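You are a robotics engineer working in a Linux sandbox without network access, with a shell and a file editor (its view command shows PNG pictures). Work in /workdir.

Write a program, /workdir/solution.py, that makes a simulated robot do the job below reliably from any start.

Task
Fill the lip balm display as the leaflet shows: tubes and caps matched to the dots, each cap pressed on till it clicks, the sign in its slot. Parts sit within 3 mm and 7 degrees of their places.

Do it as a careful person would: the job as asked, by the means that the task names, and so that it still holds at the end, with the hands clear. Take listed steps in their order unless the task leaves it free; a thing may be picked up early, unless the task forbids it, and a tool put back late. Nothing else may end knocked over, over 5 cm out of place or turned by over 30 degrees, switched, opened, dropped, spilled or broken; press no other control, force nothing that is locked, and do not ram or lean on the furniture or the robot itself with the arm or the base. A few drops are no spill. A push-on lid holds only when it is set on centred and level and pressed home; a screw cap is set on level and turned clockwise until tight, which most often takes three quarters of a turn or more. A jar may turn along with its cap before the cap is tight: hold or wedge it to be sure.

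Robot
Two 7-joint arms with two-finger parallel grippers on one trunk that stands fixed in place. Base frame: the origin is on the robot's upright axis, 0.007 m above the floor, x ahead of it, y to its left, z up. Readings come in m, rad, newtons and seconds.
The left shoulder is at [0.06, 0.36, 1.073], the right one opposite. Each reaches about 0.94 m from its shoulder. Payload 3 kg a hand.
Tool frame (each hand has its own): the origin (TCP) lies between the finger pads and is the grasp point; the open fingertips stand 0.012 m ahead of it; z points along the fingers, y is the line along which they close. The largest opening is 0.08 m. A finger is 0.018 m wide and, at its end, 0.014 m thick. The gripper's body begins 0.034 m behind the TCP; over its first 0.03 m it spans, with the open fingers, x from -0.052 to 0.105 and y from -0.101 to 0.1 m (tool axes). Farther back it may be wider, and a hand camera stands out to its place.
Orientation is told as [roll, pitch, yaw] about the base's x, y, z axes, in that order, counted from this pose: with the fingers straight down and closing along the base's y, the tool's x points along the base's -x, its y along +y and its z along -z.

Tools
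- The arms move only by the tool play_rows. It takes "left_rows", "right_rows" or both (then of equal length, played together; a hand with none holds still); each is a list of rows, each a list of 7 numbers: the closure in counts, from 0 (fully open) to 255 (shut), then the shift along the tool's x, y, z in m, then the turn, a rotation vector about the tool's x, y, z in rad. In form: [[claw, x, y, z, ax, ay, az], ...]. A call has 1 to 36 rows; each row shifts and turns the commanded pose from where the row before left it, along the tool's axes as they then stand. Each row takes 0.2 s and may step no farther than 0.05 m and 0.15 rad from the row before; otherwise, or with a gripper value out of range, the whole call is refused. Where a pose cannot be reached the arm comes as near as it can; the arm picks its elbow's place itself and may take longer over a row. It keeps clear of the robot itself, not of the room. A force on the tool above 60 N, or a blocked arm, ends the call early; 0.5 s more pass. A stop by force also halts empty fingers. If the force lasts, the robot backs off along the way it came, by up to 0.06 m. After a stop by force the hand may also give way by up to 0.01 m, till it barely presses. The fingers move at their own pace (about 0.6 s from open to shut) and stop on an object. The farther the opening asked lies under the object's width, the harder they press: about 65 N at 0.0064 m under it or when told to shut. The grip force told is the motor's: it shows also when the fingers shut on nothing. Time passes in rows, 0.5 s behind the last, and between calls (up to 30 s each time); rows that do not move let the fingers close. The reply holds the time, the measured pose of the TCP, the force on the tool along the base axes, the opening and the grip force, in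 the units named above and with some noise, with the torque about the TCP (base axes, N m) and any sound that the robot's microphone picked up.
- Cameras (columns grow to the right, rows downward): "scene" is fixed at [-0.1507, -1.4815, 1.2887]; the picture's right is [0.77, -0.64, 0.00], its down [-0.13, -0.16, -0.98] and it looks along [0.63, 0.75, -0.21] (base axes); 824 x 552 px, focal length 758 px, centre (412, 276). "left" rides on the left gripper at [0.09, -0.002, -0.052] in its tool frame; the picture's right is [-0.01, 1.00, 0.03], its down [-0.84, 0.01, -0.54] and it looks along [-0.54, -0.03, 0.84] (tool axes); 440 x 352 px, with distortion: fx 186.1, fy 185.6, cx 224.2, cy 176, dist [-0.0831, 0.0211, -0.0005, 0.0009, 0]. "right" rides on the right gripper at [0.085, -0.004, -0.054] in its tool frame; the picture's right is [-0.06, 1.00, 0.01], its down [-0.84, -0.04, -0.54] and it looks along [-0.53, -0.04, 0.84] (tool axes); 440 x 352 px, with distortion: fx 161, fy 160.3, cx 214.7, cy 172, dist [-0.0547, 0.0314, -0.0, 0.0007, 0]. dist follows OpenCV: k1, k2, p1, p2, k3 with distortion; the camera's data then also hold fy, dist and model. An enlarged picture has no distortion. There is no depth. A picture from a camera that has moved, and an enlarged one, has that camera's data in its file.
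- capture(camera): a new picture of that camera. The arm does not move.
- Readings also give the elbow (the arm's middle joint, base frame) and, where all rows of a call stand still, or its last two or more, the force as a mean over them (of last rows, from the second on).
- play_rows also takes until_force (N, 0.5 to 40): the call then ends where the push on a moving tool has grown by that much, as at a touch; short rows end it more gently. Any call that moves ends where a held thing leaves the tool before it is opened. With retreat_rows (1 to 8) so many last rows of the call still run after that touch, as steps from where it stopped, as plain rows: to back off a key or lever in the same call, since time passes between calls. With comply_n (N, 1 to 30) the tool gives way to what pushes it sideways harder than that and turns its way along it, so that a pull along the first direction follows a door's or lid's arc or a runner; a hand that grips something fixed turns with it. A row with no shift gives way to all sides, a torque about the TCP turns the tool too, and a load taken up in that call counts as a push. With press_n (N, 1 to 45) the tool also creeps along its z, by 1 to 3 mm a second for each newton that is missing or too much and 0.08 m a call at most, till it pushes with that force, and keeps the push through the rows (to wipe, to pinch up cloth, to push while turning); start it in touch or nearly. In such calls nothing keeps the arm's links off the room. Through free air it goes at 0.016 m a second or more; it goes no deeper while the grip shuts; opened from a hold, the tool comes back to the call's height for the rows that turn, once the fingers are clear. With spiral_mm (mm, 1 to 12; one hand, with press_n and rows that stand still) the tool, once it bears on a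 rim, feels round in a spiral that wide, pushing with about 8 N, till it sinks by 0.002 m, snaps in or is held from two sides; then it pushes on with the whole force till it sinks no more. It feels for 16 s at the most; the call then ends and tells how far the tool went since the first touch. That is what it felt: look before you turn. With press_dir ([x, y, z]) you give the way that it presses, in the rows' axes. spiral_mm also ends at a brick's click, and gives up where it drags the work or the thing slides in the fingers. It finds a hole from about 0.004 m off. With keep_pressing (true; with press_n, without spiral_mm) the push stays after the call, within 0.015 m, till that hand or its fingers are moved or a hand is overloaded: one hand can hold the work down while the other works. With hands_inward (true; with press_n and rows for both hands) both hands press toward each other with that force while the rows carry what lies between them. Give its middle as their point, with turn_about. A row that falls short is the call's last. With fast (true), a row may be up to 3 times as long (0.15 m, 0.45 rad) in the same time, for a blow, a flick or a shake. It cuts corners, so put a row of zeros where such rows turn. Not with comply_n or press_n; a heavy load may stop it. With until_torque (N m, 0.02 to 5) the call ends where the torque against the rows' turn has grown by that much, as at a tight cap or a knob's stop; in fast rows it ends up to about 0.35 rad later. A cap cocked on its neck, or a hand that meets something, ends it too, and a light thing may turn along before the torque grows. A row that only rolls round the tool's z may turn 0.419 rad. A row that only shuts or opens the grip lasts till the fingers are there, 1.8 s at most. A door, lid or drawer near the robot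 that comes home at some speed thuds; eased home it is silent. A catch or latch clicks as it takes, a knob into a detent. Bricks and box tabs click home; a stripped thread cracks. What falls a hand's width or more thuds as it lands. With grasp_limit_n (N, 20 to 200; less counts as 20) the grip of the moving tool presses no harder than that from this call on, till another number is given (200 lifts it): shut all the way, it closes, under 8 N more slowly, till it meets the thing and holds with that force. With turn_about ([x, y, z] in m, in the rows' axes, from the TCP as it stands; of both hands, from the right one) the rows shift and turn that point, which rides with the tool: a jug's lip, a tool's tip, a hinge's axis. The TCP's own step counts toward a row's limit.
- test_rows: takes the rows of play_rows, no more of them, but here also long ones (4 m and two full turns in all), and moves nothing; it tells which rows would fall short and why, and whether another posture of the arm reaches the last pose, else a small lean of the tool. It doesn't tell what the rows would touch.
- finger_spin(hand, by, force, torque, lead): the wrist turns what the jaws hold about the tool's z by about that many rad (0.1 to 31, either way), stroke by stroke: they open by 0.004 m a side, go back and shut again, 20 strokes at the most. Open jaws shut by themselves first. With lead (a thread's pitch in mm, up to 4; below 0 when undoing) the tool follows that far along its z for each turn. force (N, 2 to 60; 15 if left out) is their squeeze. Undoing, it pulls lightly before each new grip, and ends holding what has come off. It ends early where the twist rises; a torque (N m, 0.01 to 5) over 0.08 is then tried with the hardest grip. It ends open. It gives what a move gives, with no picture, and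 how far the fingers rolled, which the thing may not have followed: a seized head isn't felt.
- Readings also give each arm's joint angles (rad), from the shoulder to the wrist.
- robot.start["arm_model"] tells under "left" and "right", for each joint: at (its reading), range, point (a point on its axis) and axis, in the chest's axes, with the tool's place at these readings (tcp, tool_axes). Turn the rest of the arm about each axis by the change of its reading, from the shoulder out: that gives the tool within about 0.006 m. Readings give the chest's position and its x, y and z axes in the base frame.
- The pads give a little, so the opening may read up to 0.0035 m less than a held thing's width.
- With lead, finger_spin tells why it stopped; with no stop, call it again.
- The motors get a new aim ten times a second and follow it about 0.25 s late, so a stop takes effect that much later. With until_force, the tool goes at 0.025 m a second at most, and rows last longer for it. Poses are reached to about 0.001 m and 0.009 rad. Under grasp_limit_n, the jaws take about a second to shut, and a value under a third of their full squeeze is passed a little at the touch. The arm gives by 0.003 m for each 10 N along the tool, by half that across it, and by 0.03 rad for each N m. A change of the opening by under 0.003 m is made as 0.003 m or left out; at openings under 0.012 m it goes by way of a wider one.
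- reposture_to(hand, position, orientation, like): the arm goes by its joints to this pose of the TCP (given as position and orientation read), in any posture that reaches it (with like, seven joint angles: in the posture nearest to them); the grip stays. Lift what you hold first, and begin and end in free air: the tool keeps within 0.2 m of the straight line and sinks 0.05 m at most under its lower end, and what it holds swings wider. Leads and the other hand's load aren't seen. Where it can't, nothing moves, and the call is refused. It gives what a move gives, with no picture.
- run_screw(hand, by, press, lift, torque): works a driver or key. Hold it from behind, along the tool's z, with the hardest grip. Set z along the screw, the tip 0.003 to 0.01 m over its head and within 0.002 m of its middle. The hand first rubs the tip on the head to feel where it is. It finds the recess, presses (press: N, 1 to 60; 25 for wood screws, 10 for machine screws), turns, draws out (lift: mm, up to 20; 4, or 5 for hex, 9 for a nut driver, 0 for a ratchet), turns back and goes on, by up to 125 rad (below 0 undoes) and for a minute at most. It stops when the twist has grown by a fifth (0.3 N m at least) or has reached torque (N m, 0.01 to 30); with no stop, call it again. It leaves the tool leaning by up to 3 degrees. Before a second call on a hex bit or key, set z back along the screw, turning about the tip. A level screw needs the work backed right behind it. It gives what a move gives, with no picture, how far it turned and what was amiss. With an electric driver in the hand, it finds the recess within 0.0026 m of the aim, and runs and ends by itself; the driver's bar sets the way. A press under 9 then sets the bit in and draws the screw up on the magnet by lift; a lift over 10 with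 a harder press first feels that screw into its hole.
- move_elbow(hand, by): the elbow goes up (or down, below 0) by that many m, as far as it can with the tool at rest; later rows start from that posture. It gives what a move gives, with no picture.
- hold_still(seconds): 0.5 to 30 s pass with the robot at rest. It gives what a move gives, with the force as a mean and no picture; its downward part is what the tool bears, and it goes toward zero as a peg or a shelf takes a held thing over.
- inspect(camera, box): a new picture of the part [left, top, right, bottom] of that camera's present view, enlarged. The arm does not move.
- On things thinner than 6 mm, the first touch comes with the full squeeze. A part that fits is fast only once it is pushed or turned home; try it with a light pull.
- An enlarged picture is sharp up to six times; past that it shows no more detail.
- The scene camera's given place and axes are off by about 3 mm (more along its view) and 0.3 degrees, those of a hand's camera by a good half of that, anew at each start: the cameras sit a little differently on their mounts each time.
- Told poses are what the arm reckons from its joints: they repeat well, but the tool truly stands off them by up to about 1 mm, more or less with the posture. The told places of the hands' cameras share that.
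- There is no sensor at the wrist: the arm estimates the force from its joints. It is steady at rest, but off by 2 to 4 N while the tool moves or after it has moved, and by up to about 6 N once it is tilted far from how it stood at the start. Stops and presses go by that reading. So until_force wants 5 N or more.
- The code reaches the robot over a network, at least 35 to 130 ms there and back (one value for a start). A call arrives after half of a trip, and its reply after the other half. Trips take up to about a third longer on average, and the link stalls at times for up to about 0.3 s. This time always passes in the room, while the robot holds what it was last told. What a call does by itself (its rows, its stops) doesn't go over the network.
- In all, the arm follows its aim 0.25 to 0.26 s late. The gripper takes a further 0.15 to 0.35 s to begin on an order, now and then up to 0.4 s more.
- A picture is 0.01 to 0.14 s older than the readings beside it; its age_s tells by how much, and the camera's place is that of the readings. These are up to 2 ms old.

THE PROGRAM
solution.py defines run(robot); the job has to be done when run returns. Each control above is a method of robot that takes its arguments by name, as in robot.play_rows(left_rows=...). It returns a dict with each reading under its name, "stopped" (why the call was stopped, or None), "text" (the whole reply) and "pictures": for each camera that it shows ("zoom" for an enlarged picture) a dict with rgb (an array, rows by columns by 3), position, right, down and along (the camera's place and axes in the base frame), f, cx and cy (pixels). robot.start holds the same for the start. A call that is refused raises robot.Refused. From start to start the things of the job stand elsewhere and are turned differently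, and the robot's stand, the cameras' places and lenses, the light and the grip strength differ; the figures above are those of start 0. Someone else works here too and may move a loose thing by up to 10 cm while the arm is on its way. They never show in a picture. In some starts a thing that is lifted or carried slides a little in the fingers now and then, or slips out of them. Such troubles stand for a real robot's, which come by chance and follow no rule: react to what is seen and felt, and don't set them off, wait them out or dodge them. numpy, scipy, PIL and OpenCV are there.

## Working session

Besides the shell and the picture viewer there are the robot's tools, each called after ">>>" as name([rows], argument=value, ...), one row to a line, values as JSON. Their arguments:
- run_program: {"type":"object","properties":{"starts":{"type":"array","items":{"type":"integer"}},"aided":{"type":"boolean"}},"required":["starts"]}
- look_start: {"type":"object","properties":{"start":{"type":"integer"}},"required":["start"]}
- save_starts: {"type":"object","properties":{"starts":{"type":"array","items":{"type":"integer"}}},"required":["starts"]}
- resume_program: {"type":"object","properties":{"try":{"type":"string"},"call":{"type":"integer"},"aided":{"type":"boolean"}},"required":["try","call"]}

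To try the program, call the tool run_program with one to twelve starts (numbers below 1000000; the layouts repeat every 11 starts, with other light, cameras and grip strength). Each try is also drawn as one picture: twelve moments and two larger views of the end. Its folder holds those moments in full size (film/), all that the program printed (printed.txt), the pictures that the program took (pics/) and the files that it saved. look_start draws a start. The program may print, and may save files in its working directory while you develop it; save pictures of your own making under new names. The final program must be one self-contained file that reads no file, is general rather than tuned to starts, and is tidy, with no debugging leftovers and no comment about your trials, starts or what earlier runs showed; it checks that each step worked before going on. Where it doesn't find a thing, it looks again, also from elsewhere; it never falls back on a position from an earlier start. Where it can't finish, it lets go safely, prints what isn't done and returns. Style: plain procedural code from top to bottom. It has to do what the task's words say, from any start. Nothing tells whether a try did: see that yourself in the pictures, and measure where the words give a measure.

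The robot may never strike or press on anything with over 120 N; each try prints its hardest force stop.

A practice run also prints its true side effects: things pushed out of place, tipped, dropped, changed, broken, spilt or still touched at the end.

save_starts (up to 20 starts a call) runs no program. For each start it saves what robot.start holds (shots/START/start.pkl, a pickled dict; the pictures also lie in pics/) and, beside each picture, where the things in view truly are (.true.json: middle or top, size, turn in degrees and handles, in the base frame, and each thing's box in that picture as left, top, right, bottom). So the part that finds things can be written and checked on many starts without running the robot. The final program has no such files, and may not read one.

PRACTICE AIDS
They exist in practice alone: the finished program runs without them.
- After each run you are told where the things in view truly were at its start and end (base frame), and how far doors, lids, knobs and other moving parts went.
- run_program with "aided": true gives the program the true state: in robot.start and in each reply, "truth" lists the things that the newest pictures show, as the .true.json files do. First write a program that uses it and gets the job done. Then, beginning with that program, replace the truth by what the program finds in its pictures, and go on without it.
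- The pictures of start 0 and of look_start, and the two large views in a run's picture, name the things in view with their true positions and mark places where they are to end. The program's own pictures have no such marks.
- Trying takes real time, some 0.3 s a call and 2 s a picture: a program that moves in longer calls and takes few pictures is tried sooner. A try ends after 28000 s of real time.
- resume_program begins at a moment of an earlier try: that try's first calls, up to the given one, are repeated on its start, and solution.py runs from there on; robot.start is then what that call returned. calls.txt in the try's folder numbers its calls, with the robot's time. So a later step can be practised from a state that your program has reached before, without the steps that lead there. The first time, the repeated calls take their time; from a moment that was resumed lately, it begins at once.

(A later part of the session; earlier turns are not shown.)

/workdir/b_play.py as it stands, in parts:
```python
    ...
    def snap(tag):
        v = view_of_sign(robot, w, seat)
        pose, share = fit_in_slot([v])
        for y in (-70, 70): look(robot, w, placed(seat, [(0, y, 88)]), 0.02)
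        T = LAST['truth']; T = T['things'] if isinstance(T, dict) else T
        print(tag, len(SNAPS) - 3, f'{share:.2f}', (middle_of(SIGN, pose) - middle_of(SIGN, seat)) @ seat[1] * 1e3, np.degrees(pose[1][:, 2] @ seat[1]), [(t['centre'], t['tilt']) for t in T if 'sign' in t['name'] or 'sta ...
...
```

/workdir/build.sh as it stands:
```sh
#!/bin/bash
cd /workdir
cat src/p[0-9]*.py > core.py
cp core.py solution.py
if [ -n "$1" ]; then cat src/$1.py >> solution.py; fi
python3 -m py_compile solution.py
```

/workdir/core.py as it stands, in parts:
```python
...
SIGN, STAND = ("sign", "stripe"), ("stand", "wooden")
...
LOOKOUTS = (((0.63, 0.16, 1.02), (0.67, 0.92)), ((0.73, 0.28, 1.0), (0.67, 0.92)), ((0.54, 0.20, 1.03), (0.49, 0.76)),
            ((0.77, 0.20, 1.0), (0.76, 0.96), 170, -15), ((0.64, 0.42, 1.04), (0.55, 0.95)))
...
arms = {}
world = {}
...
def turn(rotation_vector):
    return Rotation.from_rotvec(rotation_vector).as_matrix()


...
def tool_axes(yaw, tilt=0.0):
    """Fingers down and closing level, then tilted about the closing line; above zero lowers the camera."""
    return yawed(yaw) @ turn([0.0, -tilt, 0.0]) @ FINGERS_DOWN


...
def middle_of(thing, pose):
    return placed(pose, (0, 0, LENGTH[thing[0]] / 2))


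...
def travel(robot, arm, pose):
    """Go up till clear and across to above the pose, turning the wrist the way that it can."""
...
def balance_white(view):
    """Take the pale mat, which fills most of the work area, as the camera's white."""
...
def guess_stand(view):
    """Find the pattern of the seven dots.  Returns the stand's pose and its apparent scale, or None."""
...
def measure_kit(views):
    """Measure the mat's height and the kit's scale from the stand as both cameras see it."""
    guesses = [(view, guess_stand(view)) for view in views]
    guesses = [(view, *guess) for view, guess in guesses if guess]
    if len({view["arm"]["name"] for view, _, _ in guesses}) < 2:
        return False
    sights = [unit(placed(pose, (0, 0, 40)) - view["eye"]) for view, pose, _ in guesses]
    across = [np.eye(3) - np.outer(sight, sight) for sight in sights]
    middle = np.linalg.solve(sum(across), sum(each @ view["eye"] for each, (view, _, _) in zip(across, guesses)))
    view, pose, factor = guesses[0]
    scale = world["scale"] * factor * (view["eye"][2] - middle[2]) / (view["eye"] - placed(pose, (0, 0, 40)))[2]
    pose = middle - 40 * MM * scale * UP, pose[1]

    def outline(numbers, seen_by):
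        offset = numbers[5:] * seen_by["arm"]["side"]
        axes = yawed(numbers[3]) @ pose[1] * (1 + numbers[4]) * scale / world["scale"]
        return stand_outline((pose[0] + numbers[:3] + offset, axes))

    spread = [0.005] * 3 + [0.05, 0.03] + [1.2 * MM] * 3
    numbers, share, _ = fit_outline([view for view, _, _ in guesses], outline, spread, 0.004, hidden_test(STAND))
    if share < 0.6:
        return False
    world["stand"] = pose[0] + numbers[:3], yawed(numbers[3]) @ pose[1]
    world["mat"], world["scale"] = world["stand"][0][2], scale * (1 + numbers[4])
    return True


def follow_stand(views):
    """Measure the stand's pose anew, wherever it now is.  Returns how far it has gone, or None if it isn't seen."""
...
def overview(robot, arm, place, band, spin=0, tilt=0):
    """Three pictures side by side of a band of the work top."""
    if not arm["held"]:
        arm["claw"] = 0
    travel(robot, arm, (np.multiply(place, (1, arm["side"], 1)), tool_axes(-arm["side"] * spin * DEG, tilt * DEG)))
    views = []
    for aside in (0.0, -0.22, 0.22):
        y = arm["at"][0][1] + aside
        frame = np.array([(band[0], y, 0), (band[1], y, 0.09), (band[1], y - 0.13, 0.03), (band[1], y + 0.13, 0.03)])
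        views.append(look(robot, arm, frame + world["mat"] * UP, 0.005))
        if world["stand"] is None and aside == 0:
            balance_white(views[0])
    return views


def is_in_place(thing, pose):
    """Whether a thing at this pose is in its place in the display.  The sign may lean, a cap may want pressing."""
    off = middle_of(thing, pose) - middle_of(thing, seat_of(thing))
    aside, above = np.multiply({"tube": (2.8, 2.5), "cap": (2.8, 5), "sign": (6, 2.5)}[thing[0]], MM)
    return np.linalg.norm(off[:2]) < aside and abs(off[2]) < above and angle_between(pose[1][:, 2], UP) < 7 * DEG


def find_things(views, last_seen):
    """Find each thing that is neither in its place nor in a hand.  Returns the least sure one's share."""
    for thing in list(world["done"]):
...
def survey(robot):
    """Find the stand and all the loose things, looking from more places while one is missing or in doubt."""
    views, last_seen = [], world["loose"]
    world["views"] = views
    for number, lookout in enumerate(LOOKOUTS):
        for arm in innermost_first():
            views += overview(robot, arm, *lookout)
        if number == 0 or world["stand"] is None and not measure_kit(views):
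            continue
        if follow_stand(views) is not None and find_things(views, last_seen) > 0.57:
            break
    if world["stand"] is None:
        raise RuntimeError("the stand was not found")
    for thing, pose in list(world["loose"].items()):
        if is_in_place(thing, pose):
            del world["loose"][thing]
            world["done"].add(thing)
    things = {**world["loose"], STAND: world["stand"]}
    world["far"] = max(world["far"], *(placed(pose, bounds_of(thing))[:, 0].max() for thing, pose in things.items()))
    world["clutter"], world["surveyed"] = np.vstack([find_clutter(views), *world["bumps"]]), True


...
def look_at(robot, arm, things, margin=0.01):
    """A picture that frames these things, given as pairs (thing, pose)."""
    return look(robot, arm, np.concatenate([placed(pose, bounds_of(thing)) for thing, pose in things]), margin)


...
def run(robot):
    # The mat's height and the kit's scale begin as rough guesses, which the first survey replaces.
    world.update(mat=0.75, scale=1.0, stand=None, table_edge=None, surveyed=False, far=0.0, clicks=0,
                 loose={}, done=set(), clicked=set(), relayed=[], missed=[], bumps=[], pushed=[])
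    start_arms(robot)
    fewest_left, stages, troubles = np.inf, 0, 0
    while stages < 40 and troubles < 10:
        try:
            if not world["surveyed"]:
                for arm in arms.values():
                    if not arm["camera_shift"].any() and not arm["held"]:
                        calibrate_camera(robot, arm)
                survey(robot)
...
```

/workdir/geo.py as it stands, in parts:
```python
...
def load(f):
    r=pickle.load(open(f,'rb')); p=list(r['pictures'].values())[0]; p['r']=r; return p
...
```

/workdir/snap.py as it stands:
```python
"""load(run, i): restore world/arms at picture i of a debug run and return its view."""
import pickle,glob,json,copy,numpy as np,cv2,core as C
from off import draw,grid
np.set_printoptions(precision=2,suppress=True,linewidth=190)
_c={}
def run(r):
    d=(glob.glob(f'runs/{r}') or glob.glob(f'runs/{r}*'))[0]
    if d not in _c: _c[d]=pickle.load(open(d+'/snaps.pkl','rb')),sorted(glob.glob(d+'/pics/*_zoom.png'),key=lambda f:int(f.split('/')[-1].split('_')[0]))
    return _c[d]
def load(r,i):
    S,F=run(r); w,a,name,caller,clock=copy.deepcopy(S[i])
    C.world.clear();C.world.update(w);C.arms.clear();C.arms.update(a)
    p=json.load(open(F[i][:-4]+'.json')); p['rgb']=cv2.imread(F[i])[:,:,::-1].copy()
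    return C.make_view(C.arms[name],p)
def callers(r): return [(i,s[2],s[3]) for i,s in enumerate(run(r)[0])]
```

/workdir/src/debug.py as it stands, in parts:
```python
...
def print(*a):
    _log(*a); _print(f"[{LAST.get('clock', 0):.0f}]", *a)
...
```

```bash
cd /workdir && python3 - <<'EOF'
import glob,cv2,numpy as np,json
F=sorted(glob.glob('runs/051_start87/pics/*_zoom.png'),key=lambda f:int(f.split('/')[-1].split('_')[0]))
pos=[json.load(open(f[:-4]+'.json'))['position'] for f in F]
sel=[i for i in (2,5,8,11) if pos[i][1]<0]+[40,41]+[i for i in (42,45,48,51) if pos[i][1]<0]
if pos[40][1]>0: sel=[i for i in (2,5,8,11) if pos[i][1]>0]+[40,41]+[i for i in (42,45,48,51) if pos[i][1]>0]
ims=[]
for i in sel:
    im=cv2.imread(F[i]); im=cv2.resize(im,(528,422)); cv2.putText(im,f'#{i}',(4,22),0,0.8,(0,0,255),2); ims.append(im)
cv2.imwrite('v/b.png',np.vstack([np.hstack(ims[:3]),np.hstack(ims[3:6])]))
EOF
```

```text
(no output)
```

View /workdir/v/b.png

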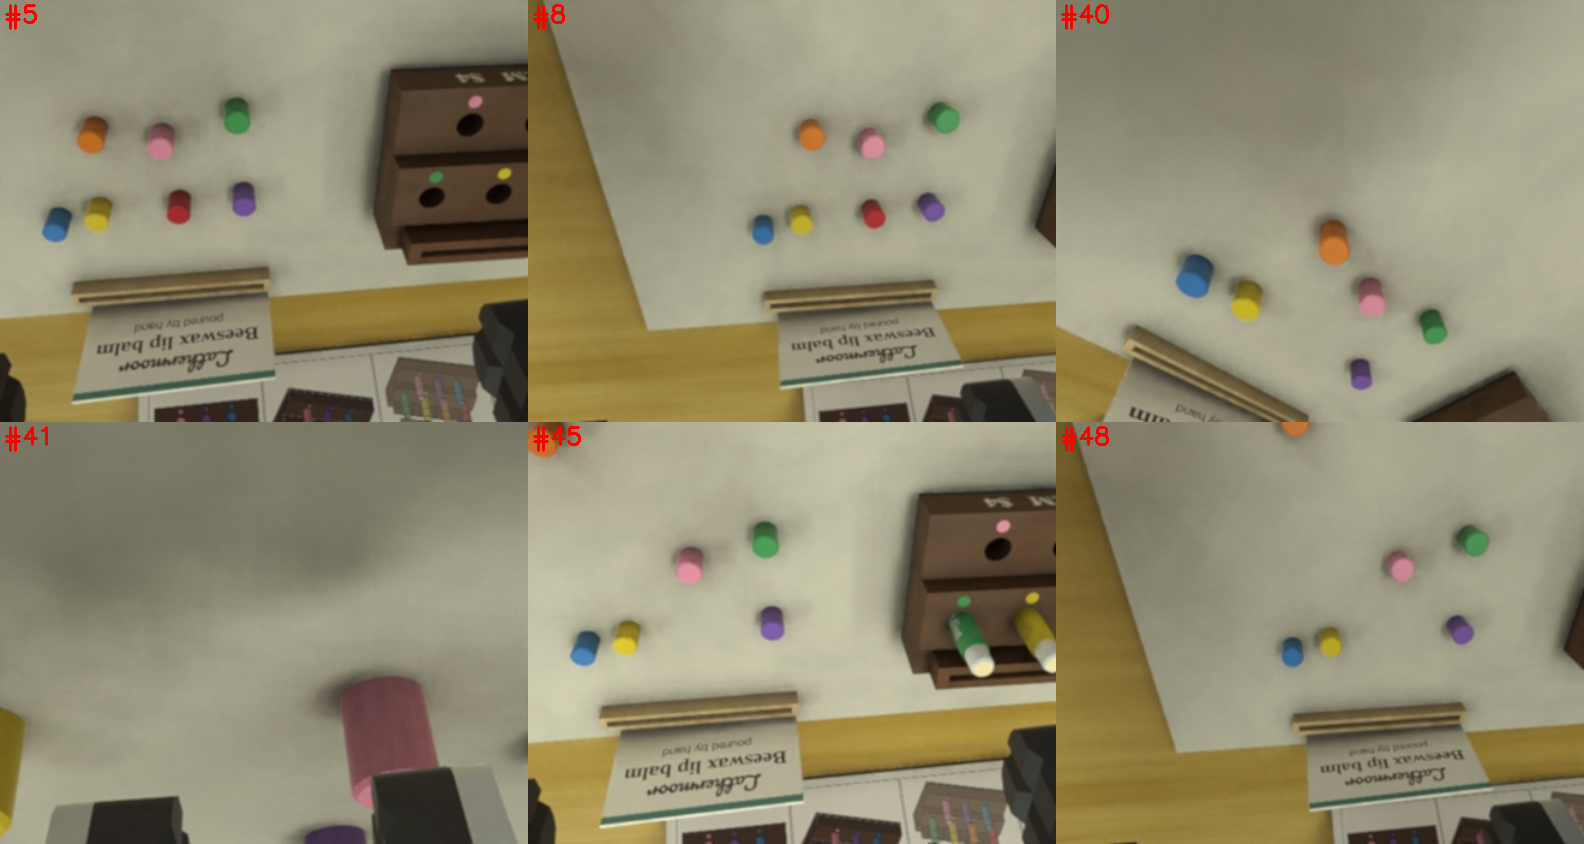

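```bash
cd /workdir; cat > t_margin.py <<'EOF'
import sys,glob,os,time,copy,numpy as np,core as C,snap
from multiprocessing import Pool
fo=C.fit_outline; SH=[]
def spy(*a):
    r=fo(*a); SH.append(r[1]); return r
C.fit_outline=spy
def job(d):
    r=d[5:]; rng=np.random.default_rng(2); out=[]
    base=[snap.load(r,i) for i in range(2,14)]
    w0=copy.deepcopy({k:v for k,v in C.world.items()})
    for k in range(5):
        C.world.clear(); C.world.update(copy.deepcopy(w0))
        err={n:(rng.normal(size=3)*0.0006*(k>0),rng.normal(size=3)*0.15*C.DEG*(k>0)) for n in C.arms}
        views=[]
        for v in base:
            v=dict(v); t,a=err[v['arm']['name']]; v['eye']=v['eye']+v['axes']@t; v['axes']=v['axes']@C.turn(a); views.append(v)
        SH.clear(); ok=C.measure_kit(views); s1=SH[-1] if SH else -1
        if not ok: out.append(f"KIT!{s1:.2f}"); continue
        SH.clear(); g=C.follow_stand(views)
        out.append(f"{s1:.2f}/{max(SH):.2f}{'!' if g is None else ''}")
    return r+' '+' '.join(out)
ds=[d for d in sorted(sum((glob.glob('runs/'+p) for p in sys.argv[1:]),[])) if os.path.exists(d+'/snaps.pkl')]
with Pool(4) as p: print('\n'.join(p.map(job,ds)))
EOF
OMP_NUM_THREADS=1 python3 t_margin.py '027_*' '028_*' '031_*' '047_*' '050_*' '052_*'; sed -n 1515,1682p core.py
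```

```text
027_start24 0.99/0.78 0.99/0.95 0.99/0.78 0.91/0.89 0.99/0.99
027_start27 1.00/0.98 1.00/0.91 1.00/0.67 0.99/0.82 0.98/0.70
027_start31 1.00/0.99 1.00/0.99 0.99/0.65 0.90/0.93 1.00/0.82
027_start32 0.99/0.97 0.99/0.98 0.99/0.61 0.96/0.94 0.94/0.82
027_start33 1.00/0.70 1.00/0.67 1.00/0.62 0.98/0.68 0.97/0.68
027_start34 0.99/0.99 0.99/0.99 0.99/0.64 0.99/0.90 0.99/0.84
027_start35 1.00/0.80 1.00/0.84 1.00/0.73 0.89/0.85 1.00/0.80
027_start36 0.98/0.88 0.98/0.88 0.98/0.89 0.89/0.82 0.92/0.89
028_start37 1.00/1.00 1.00/0.99 1.00/0.68 1.00/0.90 1.00/0.84
028_start38 1.00/0.95 1.00/0.88 1.00/0.72 1.00/0.70 0.99/0.73
028_start39 1.00/0.92 1.00/0.86 1.00/0.81 0.91/0.85 0.94/0.79
028_start40 0.99/0.98 0.99/0.98 0.99/0.62 0.99/0.95 0.99/0.95
028_start41 0.98/0.96 0.98/0.95 0.98/0.68 0.92/0.81 0.93/0.72
028_start42 0.99/0.99 0.99/0.95 0.99/0.66 0.99/0.85 0.99/0.75
028_start43 1.00/0.76 1.00/0.67 1.00/0.62 0.99/0.63 1.00/0.62
028_start44 0.99/0.98 0.96/0.98 0.94/0.63 0.81/0.88 0.96/0.85
028_start45 0.99/0.71 0.96/0.67 0.94/0.63 0.82/0.55! 0.99/0.69
028_start46 1.00/0.99 1.00/0.87 1.00/0.69 1.00/0.84 1.00/0.80
031_start48 1.00/0.73 1.00/0.71 0.99/0.67 0.99/0.71 1.00/0.67
031_start49 1.00/0.74 1.00/0.74 1.00/0.93 0.99/0.72 1.00/0.88
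031_start50 1.00/0.99 1.00/0.98 1.00/0.77 1.00/0.85 1.00/0.81
031_start55 1.00/0.99 1.00/0.99 0.99/0.62 0.91/0.98 0.99/0.97
047_start59 1.00/0.99 1.00/0.87 1.00/0.71 0.99/0.79 1.00/0.78
047_start61 0.99/0.78 0.99/0.79 1.00/0.85 1.00/0.97 1.00/0.99
047_start65 1.00/0.95 0.99/0.88 0.99/0.63 1.00/0.71 1.00/0.66
047_start68 1.00/0.99 1.00/1.00 1.00/0.67 1.00/1.00 1.00/0.99
050_start69 KIT!-1.00 KIT!-1.00 KIT!-1.00 KIT!-1.00 KIT!-1.00
050_start70 1.00/0.94 1.00/1.00 1.00/0.64 0.94/0.98 0.97/0.92
050_start72 1.00/0.99 1.00/0.99 1.00/0.78 0.95/0.71 0.96/0.71
050_start73 0.98/0.95 0.98/0.81 0.98/0.57! 0.90/0.69 0.97/0.64
050_start76 0.99/0.99 0.99/0.99 0.99/0.65 0.99/0.97 1.00/0.92
050_start79 1.00/0.99 1.00/0.96 1.00/0.69 1.00/0.98 1.00/0.84
052_start86 0.99/0.73 1.00/0.76 1.00/0.72 0.99/0.83 0.99/0.79


# ---------------------------------------------------------------- picking up

def look_at(robot, arm, things, margin=0.01):
    """A picture that frames these things, given as pairs (thing, pose)."""
    return look(robot, arm, np.concatenate([placed(pose, bounds_of(thing)) for thing, pose in things]), margin)


def follow(thing, grasp, before):
    """A grasp that was made for a thing's earlier pose, brought to where the thing is now known to be."""
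    now = world["loose"][thing]
    point = (0, 0, LENGTH[thing[0]] / 2) if thing == SIGN else in_frame(before, grasp)[0] * UP / size(1)
    was, has_become = (complex(*pose[1][:2, 1 if thing == SIGN else 2]) for pose in (before, now))
    if abs(was) > 0.5:
        grasp = turned_about(grasp, placed(before, point), np.angle(has_become / was) * UP)
    return shifted(grasp, placed(now, point) - placed(before, point))


def mark_bump(arm, width):
    """Count the place of the fingertips as clutter from now on, so that the next grasp is another one."""
    tips = np.array(list(product((-0.006, 0, 0.006), (-width / 2 - 0.007, width / 2 + 0.007), (0.011, 0.013))))
    world["bumps"] += list(arm["at"][0] + tips @ arm["at"][1].T)


def approach(robot, arm, thing, grasp, width):
    """Bring the open hand down to a grasp, looking twice on the way, and correct it by what is seen."""
    make_ready(robot, arm, width)
    travel(robot, arm, grasp)
    pose = world["loose"][thing]
    around = pose[0] + 0.03 * UP + corners((-0.08, -0.08, 0), (0.08, 0.08, 0))
    review([look(robot, arm, np.r_[around, placed(pose, bounds_of(thing))])], pose[0])
    grasp, pose = follow(thing, grasp, pose), world["loose"][thing]
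    if clearance(arm, grasp, width, obstacles(pose[0], thing)) < 0.5 * MM:
        raise RuntimeError(f"there is no room for the hand at the {named(thing)}")
    heights = arm["aim"][0][2] - 0.01, grasp[0][2] + 0.06, grasp[0][2] + 0.03
    move(robot, arm, [raised_to(arm, grasp, height) for height in heights], 0.03)
    view = look_at(robot, arm, [(thing, pose)], 0.015)
    seen, share = fit_resting([view], thing, pose, 0.005)
    arm["in_doubt"] = share < 0.6 or not is_upright(pose)
    if share > 0.4:
        world["loose"][thing] = seen
    elif thing == SIGN or presence([view], thing, pose) is not None:
        raise RuntimeError(f"the {named(thing)} is not under the hand")
    grasp = follow(thing, grasp, pose)
    play(robot, arm, [(arm["aim"][0] + (grasp[0] - arm["at"][0]) * (1, 1, 0) - 0.004 * UP, grasp[1])], still=1)
    if lower_till_touch(robot, arm, arm["aim"][0][2] - grasp[0][2], 8) and arm["at"][0][2] > grasp[0][2] + 3 * MM:
        mark_bump(arm, width)
        raise RuntimeError(f"the hand met something on its way down to the {named(thing)}")


def let_go(robot, arm, width):
    arm["held"] = None
    set_fingers(robot, arm, width)


def grip(robot, arm, thing, in_hand):
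    """Shut the fingers and check that the thing is between them."""
    open_width = arm["width"]
    if thing == SIGN:
        # Shut briskly, so that the tipping sign has no time to sink between the pads.
        set_fingers(robot, arm, 0.0, grasp_limit_n=200)
    set_fingers(robot, arm, 0.0, grasp_limit_n=22)
    least, most = (0.3 * MM, 0.009) if thing == SIGN else span_of(thing, in_hand) + np.array([-0.005, 0.002])
    if not least < arm["width"] < most:
        mark_bump(arm, open_width)
        let_go(robot, arm, open_width)
        raise RuntimeError(f"the fingers did not close on the {named(thing)}")
    arm.update(held=thing, in_hand=in_hand)


def take(robot, arm, part):
    """Grip the part, which centres and straightens it between the pads, and lift it."""
    pose = in_frame(arm["at"], world["loose"][part])
    axis = unit(pose[1][:, 2] * ((0, 1, 0) if is_by_ends(pose) else (1, 0, 1)))
    foot = middle_of(part, pose) * (1, 0, 1) - size(LENGTH[part[0]] / 2) * axis
    grip(robot, arm, part, (foot, axes_along(axis)))
    del world["loose"][part]
    move(robot, arm, [shifted(arm["aim"], 0.03 * UP)], 0.006)


def neighbours(part):
    """The loose parts that may be in the way at a part or at its place, nearest first."""
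    places = np.array([middle_of(part, world["loose"][part]), seat_of(part)[0]])
    distances = {other: np.linalg.norm((middle_of(other, pose) - places)[:, :2], axis=1).min()
                 for other, pose in world["loose"].items() if other not in (part, SIGN)}
    return sorted((other for other in distances if distances[other] < 0.11), key=distances.get)


def choose_pick(candidates):
    """Which part to pick up and how: (cost, arm, pose, part, whether it goes straight to its place).

    A part goes by way of the mat if no one grasp serves for the whole way.  If no candidate can be grasped at all,
    a neighbour is put aside.
    """
    plans = []
    for part in candidates:
        upright, relays = is_upright(world["loose"][part]), world["relayed"].count(part)
        plans.append((*plan_part(part, [(0, seat_of(part))]), part, True))
        if plans[-1][0] > 6:
            goals = [(cost + 20 * relays * (is_upright(goal) == upright), goal) for cost, goal in mat_goals(part)]
            plans.append((*plan_part(part, goals[:1] if upright else goals), part, False))
        if min(plan[0] for plan in plans) < (4 + 8 * bool(relays) if upright else 40):
            break
    for part in neighbours(candidates[0]):
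        if min(plan[0] for plan in plans) == np.inf and world["relayed"].count(part) < 2:
            plans.append((*plan_part(part, mat_goals(part)), part, False))
    return min(plans, key=lambda plan: plan[0])


def pick_part(robot, candidates):
    """Pick up one of these parts.  Fallen ones and those that were put down on the way come first."""
    cost, arm, grasp, part, direct = choose_pick(
        sorted(candidates, key=lambda each: (is_upright(world["loose"][each]), each not in world["relayed"])))
    if cost == np.inf:
        raise RuntimeError("no grasp was found for the " + " or the ".join(named(each) for each in candidates))
    approach(robot, arm, part, grasp, span_of(part, in_frame(grasp, world["loose"][part])) + PICK_SPARE)
    arm["tries_left"] = 2 if direct else 0
    take(robot, arm, part)


# ---------------------------------------------------------------- putting in tubes and caps

def measure_in_hand(arm, view):
    """Find how a part sits between the pads, which may have let it slide.  Returns whether it was seen."""
    thing, hidden = arm["held"], hidden_test(arm["held"])
    before = from_frame(view["tool"], arm["in_hand"])
    pads, axes = view["tool"][0] + PAD_MIDDLE * MM * view["tool"][1][:, 2], view["tool"][1]

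    def adjusted(pose, numbers):
        return shifted(turned_about(pose, pads, numbers[3] * axes[:, 1]), axes @ numbers[:3])

    # A cap is so short that a swing looks much like a shift; it is only reckoned with when there is a reason.
    swings = (0, -8, 8, -20, 20) if thing[0] == "tube" or arm["in_doubt"] else (0,)
    results = []
    for swing, slide in product(swings, (0, 3.5, 7, 12, -5)):
        start = adjusted(before, (0, 0, slide * MM, swing * DEG))
        spread = (2 if arm["in_doubt"] else 0.6) * MM, 0.5 * MM, 2 * MM, 0.08 if swing else 0.004
        numbers, share, _ = fit_outline([view], lambda n, _: outline_of(thing, adjusted(start, n), view, start),
                                        spread, 0.003, hidden)
        results.append((share - 0.25 * (swing != 0), adjusted(start, numbers)))
        if share > 0.75:
            break
    share, pose = max(results, key=lambda each: each[0])
    if share > 0.3:
        arm["in_hand"] = in_frame(view["tool"], pose)
    return share > 0.3


def straight_over(arm, point):
    """The tool's pose that brings the held part upright with its lower end at this point."""
    axes = arm["aim"][1]
    axis = axes @ arm["in_hand"][1][:, 2]
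    if angle_between(axis, UP) > 1.2 * DEG:
        axes = rotation_between(axis, UP) @ axes
    return point - axes @ arm["in_hand"][0], axes


def carry_over(robot, arm, goals):
    """Carry the held part to above the best of the goals.  Returns that goal and the tool's pose for it."""
    part = arm["held"]
    _, goal, tool = best_goal(arm, part, arm["in_hand"], goals, around_goal(part, goals[0][1]))
    if tool is None:
        raise RuntimeError(f"the {named(part)} cannot be put in place as it is held")
    park(robot, other_arm(arm))
    travel(robot, arm, tool)
    return goal, tool
```

```bash
cd /workdir && head -6 runs/050_start69/log.txt | cut -c1-200; cat > t_guess.py <<'EOF'
import sys,glob,os,numpy as np,core as C,snap
for d in [d for d in sorted(sum((glob.glob('runs/'+p) for p in sys.argv[1:]),[])) if os.path.exists(d+'/snaps.pkl')]:
    r=d[5:]; out={'left':'','right':''}
    for i,t,c in snap.callers(r)[2:32]:
        if 'overview' not in c: break
        v=snap.load(r,i)
        if C.world['stand'] is not None: break
        if (i-2)%3==0: C.balance_white(v)
        out[t]+=('X' if C.guess_stand(v) else '.')+(' ' if (i-2)%3==2 else '')
    print(r,int(r.split('start')[1])%11,out)
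EOF
python3 t_guess.py '027_*' '028_*' '031_*' '047_*' '050_*' '052_*'; python3 - <<'EOF'
import snap,cv2,numpy as np
S,F=snap.run('050_start69')
ims=[]
for i in range(2,20):
    im=cv2.imread(F[i]); im=cv2.resize(im,(330,264)); cv2.putText(im,f'#{i} {S[i][2]}',(4,18),0,0.6,(0,0,255),2); ims.append(im)
cv2.imwrite('v/b.png',np.vstack([np.hstack(ims[k:k+6]) for k in (0,6,12)]))
EOF
```

```text
[3] calibrate_camera #0 left [0.46 0.84 0.43]
[5] calibrate_camera #1 right [-0.76  1.21  0.23]
[22] find_things #19 0.67 views=18
[22] find_clutter #19 0
[22] survey #19 mat=0.7412 k=0.9231 stand=[764.82 145.28 741.39] -14.1 loose=15 lying=[] errors=[]
[22] plan_part #19 ('tube', 'red') seat cost=0.0 left p=[811.24 295.18 785.33] spin=-50 tilt=0 stretch=0.671
027_start24 2 {'left': '.X. ... ', 'right': 'X.X ..X '}
027_start27 5 {'left': 'XX. .X. ', 'right': '..X ..X '}
027_start31 9 {'left': '.X. .X. ', 'right': 'X.X ..X '}
027_start32 10 {'left': 'XX. .X. ', 'right': '..X ..X '}
027_start33 0 {'left': 'XX. .X. ', 'right': 'X.X ..X '}
027_start34 1 {'left': '.X. .X. ', 'right': 'X.X ..X '}
027_start35 2 {'left': '.X. ... ', 'right': 'X.X ..X '}
027_start36 3 {'left': 'X.. XX. ', 'right': '..X ... '}
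028_start37 4 {'left': '.X. .X. ', 'right': 'X.X ..X '}
028_start38 5 {'left': 'XX. .X. ', 'right': '..X ... '}
028_start39 6 {'left': 'XX. XX. ', 'right': '..X ... '}
028_start40 7 {'left': '.X. ... ', 'right': '..X ..X '}
028_start41 8 {'left': 'XX. .X. ', 'right': '..X ..X '}
028_start42 9 {'left': '.X. .X. ', 'right': 'X.X ..X '}
028_start43 10 {'left': 'XX. .X. ', 'right': '..X ..X '}
028_start44 0 {'left': '.X. .X. ', 'right': 'X.X ..X '}
028_start45 1 {'left': '', 'right': ''}
028_start46 2 {'left': '.X. ... ', 'right': 'X.X ..X '}
031_start48 4 {'left': '.X. .X. ', 'right': 'X.X ..X '}
031_start49 5 {'left': 'XX. .X. ', 'right': '..X ..X '}
031_start50 6 {'left': 'XX. XX. ', 'right': '..X ... '}
031_start55 0 {'left': 'XX. .X. ', 'right': 'X.X ..X '}
047_start59 4 {'left': '.X. ... ', 'right': 'X.X ..X '}
047_start61 6 {'left': 'XX. XX. ', 'right': '..X ... '}
047_start65 10 {'left': 'XX. .X. ', 'right': '..X ..X '}
047_start68 2 {'left': '.X. ... ', 'right': 'X.X ..X '}
050_start69 3 {'left': 'X.. XX. XX. ', 'right': '... ... ..X '}
050_start70 4 {'left': '.X. .X. ', 'right': 'X.X ..X '}
050_start72 6 {'left': 'XX. XX. ', 'right': '..X ... '}
050_start73 7 {'left': '.X. .X. ', 'right': 'X.X ..X '}
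050_start76 10 {'left': 'XX. .X. ', 'right': '..X ..X '}
050_start79 2 {'left': '.X. ... ', 'right': 'X.X ..X '}
052_start86 9 {'left': '.X. .X. ', 'right': 'X.X ..X '}
```

View /workdir/v/b.png

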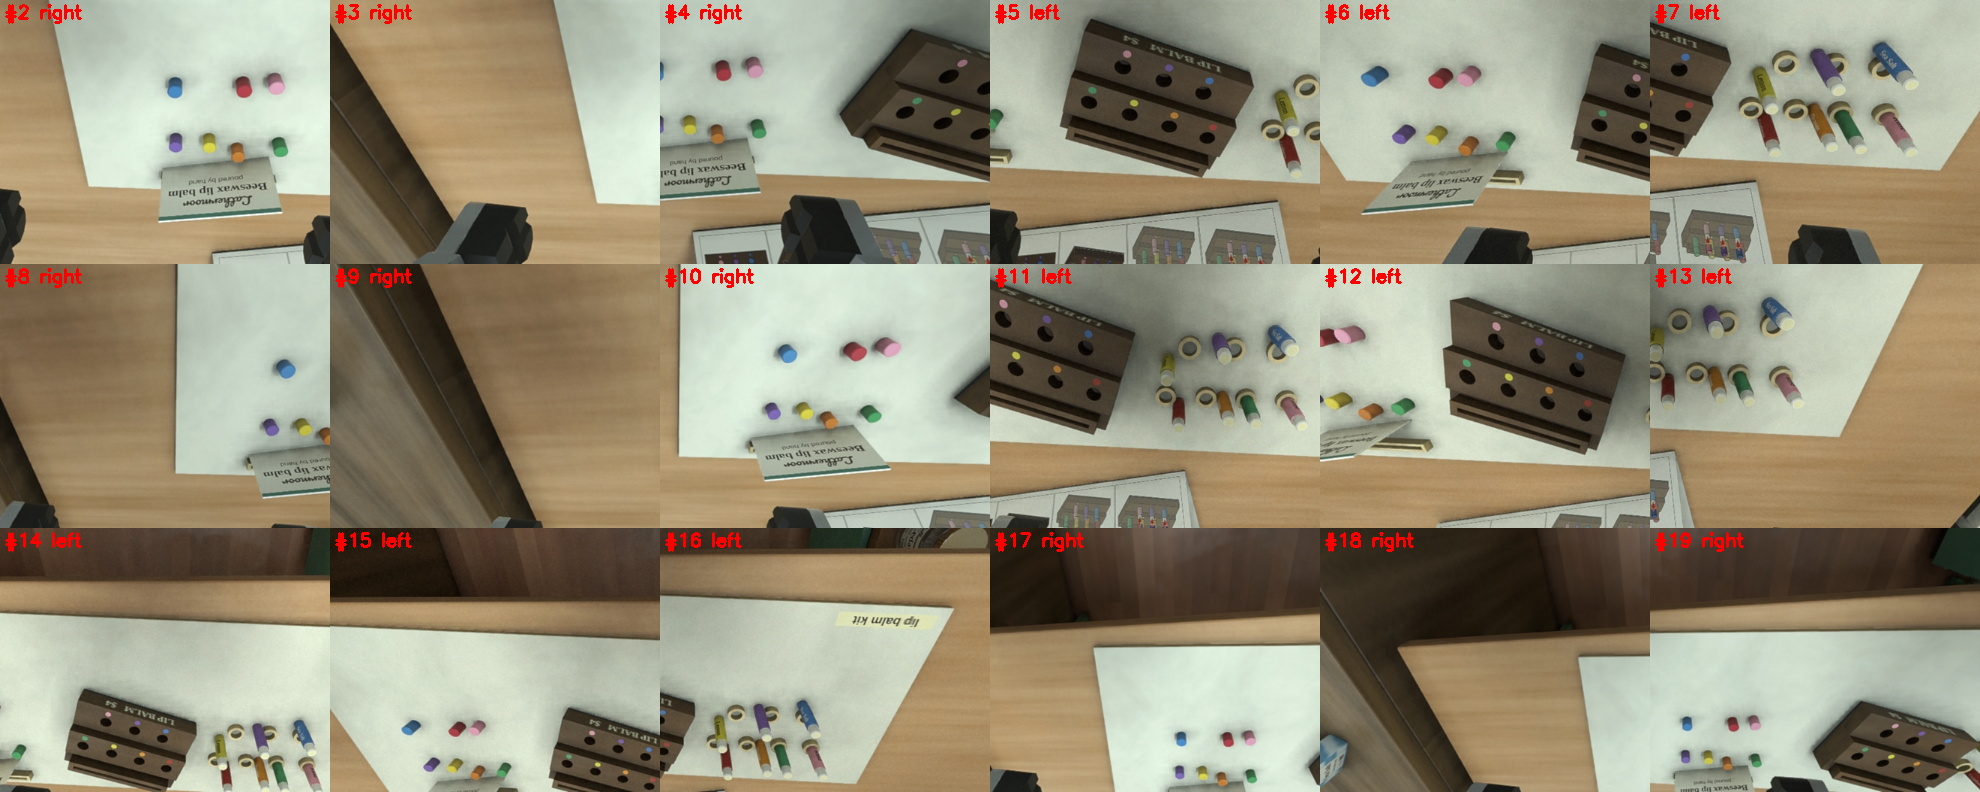

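```bash
cd /workdir && cp core.py v/core_old.py && python3 - <<'EOF'
import glob
def rep(a,b):
    fs=[g for g in glob.glob('src/p[0-9]*.py') if a in open(g).read()]
    assert len(fs)==1,(a,fs)
    s=open(fs[0]).read(); assert s.count(a)==1,a
    open(fs[0],'w').write(s.replace(a,b))
rep('''    """Measure the mat's height and the kit's scale from the stand as both cameras see it."""
''','''    """Measure the mat's height, the kit's scale and the cameras' offset from each other by the stand."""
''')
rep('''    world["mat"], world["scale"] = world["stand"][0][2], scale * (1 + numbers[4])
    return True
''','''    world["mat"], world["scale"], world["offset"] = world["stand"][0][2], scale * (1 + numbers[4]), numbers[5:]
    reconcile(views)
    return True


def reconcile(views):
    """Shift the two cameras' pictures from the lookouts so that they agree on where the stand is."""
    for view in views:
        view["eye"] = view["eye"] - view["arm"]["side"] * world["offset"]
    return views
''')
rep('''            balance_white(views[0])
    return views
''','''            balance_white(views[0])
    return reconcile(views)


def views_of_stand(robot, views):
    """If one of these views shows the stand, a picture of it from either side."""
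    pose, pair = next((guess[0] for guess in map(guess_stand, views) if guess), None), []
    for arm in sorted(arms.values(), key=lambda each: -each["side"] * pose[0][1]) if pose else ():
        place = np.multiply(LOOKOUTS[0][0], (1, arm["side"], 1)) + (0, np.clip(pose[0][1], -0.15, 0.15), 0)
        travel(robot, arm, (place, tool_axes(0)))
        pair.append(look_at(robot, arm, [(STAND, pose)], 0.03))
    return pair
''')
rep('''        if number == 0 or world["stand"] is None and not measure_kit(views):
            continue
        if follow_stand(views) is not None and find_things(views, last_seen) > 0.57:
            break
''','''        if number and world["stand"] is None and not measure_kit(views):
            views += views_of_stand(robot, views)
            measure_kit(views)
        if number and world["stand"] and follow_stand(views) is not None and find_things(views, last_seen) > 0.57:
            break
''')
rep('''    world.update(mat=0.75, scale=1.0, stand=None, table_edge=None, surveyed=False, far=0.0, clicks=0,
                 loose={}, done=set(), clicked=set(), relayed=[], missed=[], bumps=[], pushed=[])
''','''    world.update(mat=0.75, scale=1.0, offset=np.zeros(3), stand=None, table_edge=None, surveyed=False, far=0.0,
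                 clicks=0, loose={}, done=set(), clicked=set(), relayed=[], missed=[], bumps=[], pushed=[])
''')
EOF
./build.sh; sed -n 320,468p core.py; cat > t_margin2.py <<'EOF'
import sys,glob,os,time,copy,pickle,numpy as np,core as C,snap
from multiprocessing import Pool
fo=C.fit_outline; SH=[]
def spy(*a):
    r=fo(*a); SH.append(r[1]); return r
C.fit_outline=spy
rec=C.reconcile
def job(d):
    r=d[5:]; out=[]
    T=pickle.load(open(d+'/truths.pkl','rb')); al={}
    idx=[i for i,t,c in snap.callers(r) if 'overview' in c][:12]
    for t in T[:idx[-1]+1]:
        for x in (t['things'] if isinstance(t,dict) else t or []): al[x['name'],tuple(x['centre'])]=x
    base=[]
    for n,i in enumerate(idx):
        v=snap.load(r,i)
        if n%3==0: C.balance_white(v)
        base.append(v)
    w0=copy.deepcopy(dict(C.world))
    for k in range(2):
        rng=np.random.default_rng(int(r.split('start')[1]))
        err={n:(rng.normal(size=3)*0.0008*(k>0),rng.normal(size=3)*0.2*C.DEG*(k>0)) for n in C.arms}
        for new in (0,1):
            C.reconcile=rec if new else (lambda v:v)
            C.world.clear(); C.world.update(copy.deepcopy(w0)); views=[]
            for v in base:
                v=dict(v); t,a=err[v['arm']['name']]; v['eye']=v['eye']+v['axes']@t; v['axes']=v['axes']@C.turn(a); views.append(v)
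            if not C.measure_kit(views): out.append('KIT!'); continue
            SH.clear(); g=C.follow_stand(views); s=max(SH)
            m=C.find_things(views,{})
            es=[min(np.linalg.norm(C.middle_of(th,p)-x['centre']) for x in al.values() if th[0] in x['name']) for th,p in C.world['loose'].items()]
            out.append(f"{'new' if new else '| old'} {s:.2f} m={m:.2f} n={len(es)} e={np.mean(es)*1e3:.1f}/{max(es)*1e3:.1f}")
    return r+' '+' '.join(out)
ds=[d for d in sorted(sum((glob.glob('runs/'+p) for p in sys.argv[1:]),[])) if os.path.exists(d+'/snaps.pkl')]
with Pool(4) as p: print('\n'.join(p.map(job,ds)))
EOF
OMP_NUM_THREADS=1 python3 t_margin2.py '027_*' '028_*' '031_*' '047_*' '050_*' '052_*'
```

```text
    return arms["left" if arm["name"] == "right" else "right"]


def innermost_first():
    """The arms in the order in which they can leave without being in each other's way."""
    return sorted(arms.values(), key=lambda arm: arm["side"] * arm["at"][0][1])


def play(robot, arm, poses, step=0.046, still=0, **options):
    """Move through the poses in rows no longer than step.  Returns why the arm stopped early, or None."""
    rows, here = [], arm["aim"]
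    for pose in poses:
        shift, turning = pose[0] - here[0], Rotation.from_matrix(here[1].T @ pose[1]).as_rotvec()
        count = int(max(np.linalg.norm(shift) / step, np.linalg.norm(turning) / 0.14)) + 1
        for i in range(count):
            axes = here[1] @ turn(turning * i / count)
            rows.append([arm["claw"], *(shift @ axes / count).tolist(), *(turning / count).tolist()])
        here = pose
    rows += [[arm["claw"], 0, 0, 0, 0, 0, 0]] * still
    arm["aim"] = here
    for first in range(0, len(rows), 36):
        reply = robot.play_rows(**{arm["name"] + "_rows": rows[first:first + 36]}, **options)
        note(reply)
        if reply["stopped"]:
            break
    if reply["stopped"] or np.linalg.norm(arm["force"]) < 7:
        if np.linalg.norm(arm["at"][0] - here[0]) > 0.6 * MM:
            arm["aim"] = arm["at"][0], here[1]
        if Rotation.from_matrix(here[1].T @ arm["at"][1]).magnitude() > 0.025:
            arm["aim"] = arm["at"]
    if arm["held"] and (arm["width"] < 0.3 * size(RADIUS[arm["held"][0]]) or "left the tool" in reply["text"]):
        lost, arm["held"] = arm["held"], None
        raise RuntimeError(f"the {named(lost)} is no longer between the fingers")
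    return reply["stopped"]


def move(robot, arm, poses, step=0.046):
    """A move through free air, which ends at rest on the last pose."""
    for _ in range(3):
        stopped = play(robot, arm, poses, step, still=2)
        if stopped:
            raise RuntimeError(f"the {arm['name']} arm was stopped: {stopped}")
        miss = np.linalg.norm(arm["at"][0] - poses[-1][0])
        if miss < 1.5 * MM:
            return
        poses = poses[-1:]
    if miss > 5 * MM:
        raise RuntimeError(f"the {arm['name']} arm fell {miss / MM:.0f} mm short")


def lower_till_touch(robot, arm, distance, force):
    """Go straight down by at most this distance.  Returns whether something was touched."""
    return bool(play(robot, arm, [shifted(arm["aim"], -distance * UP)], 0.004, until_force=force))


def rise(robot, arm, distance):
    move(robot, arm, [shifted(arm["aim"], distance * UP)], 0.02)


def wrist_turn(arm, pose):
    """The tool's turn about its own axis as the middle of the wrist's range and the angle from there."""
    outward = pose[0] - arm["shoulder"]
    middle = np.arctan2(outward[1], outward[0]) - arm["side"] * 45 * DEG
    level = rotation_between(pose[1][:, 2], -UP) @ pose[1] @ FINGERS_DOWN
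    return middle, wrap(yaw_of(level) - middle)


def stretch(arm, point, pointing):
    """How far the arm's two long links must reach for this place of the tool."""
    wrist = point - WRIST * pointing - arm["shoulder"]
    along = wrist @ pointing
    return np.hypot(np.sqrt(max(wrist @ wrist - along ** 2, 0)) - 0.088, along)


def raised_to(arm, pose, height):
    """The pose lifted to this height, and drawn toward the shoulder if it would be out of reach there."""
    pose = shifted(pose, max(height - pose[0][2], 0) * UP)
    for _ in range(25):
        if stretch(arm, pose[0], pose[1][:, 2]) > REACH:
            pose = shifted(pose, 0.003 * unit((arm["shoulder"] - pose[0]) * (1, 1, 0)))
    return pose


def lifted_clear(arm, pose):
    """The pose lifted so far that the hand and its load pass over whatever stands near it."""
    thing = arm["held"]
    if thing in (None, SIGN):
        hanging = np.linalg.norm(arm["in_hand"][0]) if thing else 0.045
        return raised_to(arm, pose, world["mat"] + (0.15 if thing or SIGN in world["done"] else 0.12) + hanging)
    hand = [box_spots(pose, *box, 0.04)[:, :3] for box in boxes_with_camera(arm, arm["width"])]
    points = np.concatenate(hand + [placed(from_frame(pose, arm["in_hand"]), bounds_of(thing))])
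    spots = obstacles(pose[0], thing)
    near = np.linalg.norm(points[:, None, :2] - spots[:, :2], axis=2) < 0.04
    tallest = np.max(near * (spots[:, 2] + spots[:, 3]), axis=1, initial=world["mat"] + size(TUBE_LENGTH))
    return raised_to(arm, pose, pose[0][2] + np.max(tallest - points[:, 2]) + 0.014)


def travel(robot, arm, pose):
    """Go up till clear and across to above the pose, turning the wrist the way that it can."""
    step = 0.025 if arm["held"] else 0.045
    start, end = lifted_clear(arm, arm["aim"]), lifted_clear(arm, pose)
    first, last = sum(wrist_turn(arm, start)), sum(wrist_turn(arm, end))
    turning = abs(last - first) + angle_between(start[1][:, 2], end[1][:, 2])
    count = int(max(np.linalg.norm(end[0] - start[0]) / step, turning / 0.135)) + 1
    path = [raised_to(arm, arm["aim"], min(arm["aim"][0][2] + 0.04, start[0][2])), start, start]
    for share in np.arange(1, count) / count:
        pointing = unit(start[1][:, 2] + share * (end[1][:, 2] - start[1][:, 2]))
        axes = rotation_between(-UP, pointing) @ tool_axes(first + share * (last - first))
        path.append(lifted_clear(arm, (start[0] + share * (end[0] - start[0]), axes)))
    move(robot, arm, path + [end], step + MM)


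def is_wound_up(arm):
    """Whether the shoulder's and the upper arm's turning joints have drifted against each other."""
    return np.abs(arm["joints"][[0, 2]]).max() > 1.2


def park(robot, arm):
    """Take the hand out to its side, and bring a wound-up arm back to an easy posture there."""
    place = np.array([0.60, arm["side"] * 0.43, 1.04])
    if np.linalg.norm(arm["at"][0] - place) > 0.01:
        travel(robot, arm, (place, tool_axes(0)))
    if is_wound_up(arm):
        note(robot.reposture_to(hand=arm["name"], position=place.tolist(), orientation=[0, 0, 0],
                                like=arm["first_joints"].tolist()))
        arm["aim"] = arm["at"]


def claw_for(width):
    return int(np.clip(round(255 * (1 - width / 0.08)), 0, 255))


def make_ready(robot, arm, width):
    """Clear the way for this arm, whose fingers will go to this opening on its next move."""
    park(robot, other_arm(arm))
    if is_wound_up(arm):
        park(robot, arm)
    arm["claw"] = claw_for(width)


def set_fingers(robot, arm, width, **options):
    """Open or shut the fingers where the hand stands and wait till they are there."""
    arm["claw"] = claw_for(width)
    for _ in range(4):
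        before = arm["width"]
        play(robot, arm, [], still=3, **options)
        if abs(arm["width"] - width) < 1.5 * MM or abs(arm["width"] - before) < 0.3 * MM:
            break

027_start24 | old 0.78 m=0.62 n=15 e=2.1/4.1 new 0.99 m=0.73 n=15 e=2.3/4.9 | old 0.81 m=0.58 n=15 e=2.1/4.3 new 0.99 m=0.65 n=15 e=2.3/5.1
027_start27 | old 0.98 m=0.72 n=15 e=1.5/2.6 new 0.99 m=0.72 n=15 e=1.6/3.0 | old 0.84 m=0.64 n=15 e=3.1/5.9 new 0.88 m=0.66 n=15 e=3.6/7.8
027_start31 | old 0.99 m=0.69 n=15 e=2.3/3.0 new 0.99 m=0.69 n=15 e=2.5/3.0 | old 0.93 m=0.69 n=15 e=1.9/2.8 new 0.99 m=0.69 n=15 e=1.6/2.0
027_start32 | old 0.97 m=0.70 n=15 e=2.1/3.6 new 0.99 m=0.70 n=15 e=2.5/4.1 | old 0.84 m=0.71 n=15 e=3.2/4.3 new 0.98 m=0.71 n=15 e=2.9/4.5
027_start33 | old 0.70 m=0.60 n=15 e=1.4/3.4 new 1.00 m=0.68 n=15 e=1.2/2.3 | old 0.88 m=0.64 n=15 e=2.3/2.8 new 0.99 m=0.65 n=15 e=2.3/3.2
027_start34 | old 0.99 m=0.67 n=15 e=1.8/3.6 new 0.99 m=0.73 n=15 e=1.8/3.7 | old 0.62 m=0.65 n=15 e=1.7/2.7 new 0.99 m=0.72 n=15 e=1.4/3.3
027_start35 | old 0.80 m=0.66 n=15 e=1.6/2.7 new 1.00 m=0.72 n=15 e=1.5/3.2 | old 0.97 m=0.74 n=15 e=1.5/2.3 new 1.00 m=0.72 n=15 e=1.5/2.7
027_start36 | old 0.88 m=0.73 n=15 e=1.5/2.4 new 0.98 m=0.73 n=15 e=1.3/1.9 | old 0.88 m=0.72 n=15 e=2.1/3.8 new 0.98 m=0.73 n=15 e=2.3/3.5
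028_start37 | old 1.00 m=0.76 n=15 e=1.7/3.5 new 1.00 m=0.76 n=15 e=2.0/3.7 | old 0.71 m=0.63 n=15 e=5.2/7.6 new 0.99 m=0.77 n=15 e=3.7/6.0
028_start38 | old 0.95 m=0.69 n=15 e=1.7/2.4 new 1.00 m=0.76 n=15 e=1.7/2.5 | old 0.88 m=0.74 n=15 e=2.4/2.7 new 0.98 m=0.75 n=15 e=2.4/3.2
028_start39 | old 0.92 m=0.70 n=15 e=1.8/3.1 new 1.00 m=0.74 n=15 e=1.5/2.4 | old 0.79 m=0.66 n=15 e=2.6/5.6 new 0.98 m=0.67 n=15 e=1.9/3.0
028_start40 | old 0.98 m=0.68 n=15 e=1.2/2.3 new 0.98 m=0.68 n=15 e=1.3/2.6 | old 0.62 m=0.66 n=15 e=2.4/3.9 new 0.98 m=0.67 n=15 e=1.9/2.7
028_start41 | old 0.97 m=0.78 n=15 e=1.2/1.9 new 0.99 m=0.78 n=15 e=1.2/2.2 | old 0.73 m=0.75 n=15 e=2.3/3.9 new 0.98 m=0.76 n=15 e=2.3/3.4
028_start42 | old 0.99 m=0.71 n=15 e=1.3/2.1 new 0.99 m=0.71 n=15 e=1.3/2.2 | old 0.72 m=0.65 n=15 e=2.5/4.2 new 0.98 m=0.52 n=15 e=2.1/3.7
028_start43 | old 0.76 m=0.68 n=15 e=2.1/2.7 new 1.00 m=0.68 n=15 e=1.9/2.8 | old 0.63 m=0.67 n=15 e=2.9/4.0 new 0.99 m=0.66 n=15 e=2.3/3.6
028_start44 | old 0.98 m=0.69 n=15 e=1.5/2.4 new 0.99 m=0.69 n=15 e=1.6/2.6 | old 0.64 m=0.61 n=15 e=2.6/3.8 new 0.99 m=0.69 n=15 e=2.7/3.7
028_start45 | old 0.67 m=0.71 n=15 e=5.2/8.8 new 0.99 m=0.75 n=15 e=4.9/6.3 | old 0.79 m=0.72 n=15 e=5.8/9.1 new 0.99 m=0.76 n=15 e=5.5/7.1
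028_start46 | old 0.99 m=0.73 n=15 e=1.2/2.4 new 1.00 m=0.73 n=15 e=1.1/2.1 | old 0.69 m=0.58 n=15 e=2.0/4.6 new 1.00 m=0.70 n=15 e=1.6/2.5
031_start48 | old 0.73 m=0.67 n=15 e=2.3/4.2 new 1.00 m=0.74 n=15 e=1.3/2.4 | old 0.66 m=0.45 n=15 e=53.9/409.9 new 0.97 m=0.68 n=15 e=2.4/4.2
031_start49 | old 0.74 m=0.61 n=15 e=2.3/3.2 new 0.99 m=0.72 n=15 e=2.0/3.7 | old 0.89 m=0.62 n=15 e=1.9/3.4 new 0.99 m=0.71 n=15 e=2.0/3.4
031_start50 | old 0.99 m=0.73 n=15 e=2.1/3.4 new 1.00 m=0.73 n=15 e=2.1/3.2 | old 0.77 m=0.64 n=15 e=2.1/3.1 new 1.00 m=0.74 n=15 e=1.6/2.8
031_start55 | old 0.99 m=0.73 n=15 e=1.2/2.0 new 1.00 m=0.73 n=15 e=1.2/1.8 | old 0.62 m=0.66 n=15 e=4.7/5.4 new 0.86 m=0.65 n=15 e=4.4/5.9
047_start59 | old 0.99 m=0.74 n=15 e=2.0/3.6 new 1.00 m=0.73 n=15 e=1.9/3.1 | old 0.69 m=0.64 n=15 e=2.5/4.8 new 1.00 m=0.70 n=15 e=1.8/3.2
047_start61 | old 0.78 m=0.74 n=15 e=1.8/3.2 new 0.99 m=0.74 n=15 e=2.2/2.8 | old 0.77 m=0.71 n=15 e=3.8/4.6 new 1.00 m=0.72 n=15 e=3.1/3.7
047_start65 | old 0.95 m=0.72 n=15 e=1.6/2.4 new 1.00 m=0.73 n=15 e=1.7/2.5 | old 0.61 m=0.71 n=15 e=2.3/3.0 new 0.99 m=0.72 n=15 e=1.5/2.8
047_start68 | old 0.99 m=0.70 n=15 e=1.3/2.4 new 1.00 m=0.75 n=15 e=1.3/2.9 | old 0.81 m=0.67 n=15 e=2.7/5.0 new 0.93 m=0.63 n=15 e=3.2/4.8
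050_start69 KIT! KIT! KIT! KIT!
050_start70 | old 0.94 m=0.73 n=15 e=1.7/2.8 new 1.00 m=0.77 n=15 e=1.7/3.3 | old 0.70 m=0.61 n=15 e=1.6/2.7 new 0.99 m=0.68 n=15 e=2.1/3.3
050_start72 | old 0.99 m=0.70 n=15 e=1.4/2.9 new 1.00 m=0.71 n=15 e=0.6/1.5 | old 0.76 m=0.66 n=15 e=2.0/3.5 new 0.99 m=0.72 n=15 e=2.2/2.8
050_start73 | old 0.95 m=0.66 n=15 e=2.4/4.6 new 0.98 m=0.70 n=15 e=2.1/4.5 | old 0.56 m=0.60 n=15 e=3.9/5.8 new 0.98 m=0.69 n=15 e=3.5/4.9
050_start76 | old 0.99 m=0.74 n=15 e=2.8/3.5 new 0.99 m=0.74 n=15 e=2.8/3.7 | old 0.70 m=0.68 n=15 e=2.7/4.5 new 0.88 m=0.68 n=15 e=1.7/3.9
050_start79 | old 0.99 m=0.71 n=15 e=2.3/3.6 new 1.00 m=0.72 n=15 e=2.0/3.0 | old 0.97 m=0.70 n=15 e=2.1/3.3 new 1.00 m=0.73 n=15 e=2.1/3.6
052_start86 | old 0.73 m=0.73 n=15 e=1.5/2.5 new 0.99 m=0.75 n=15 e=1.5/1.9 | old 0.67 m=0.73 n=15 e=3.0/4.9 new 0.99 m=0.74 n=15 e=2.1/2.6
```

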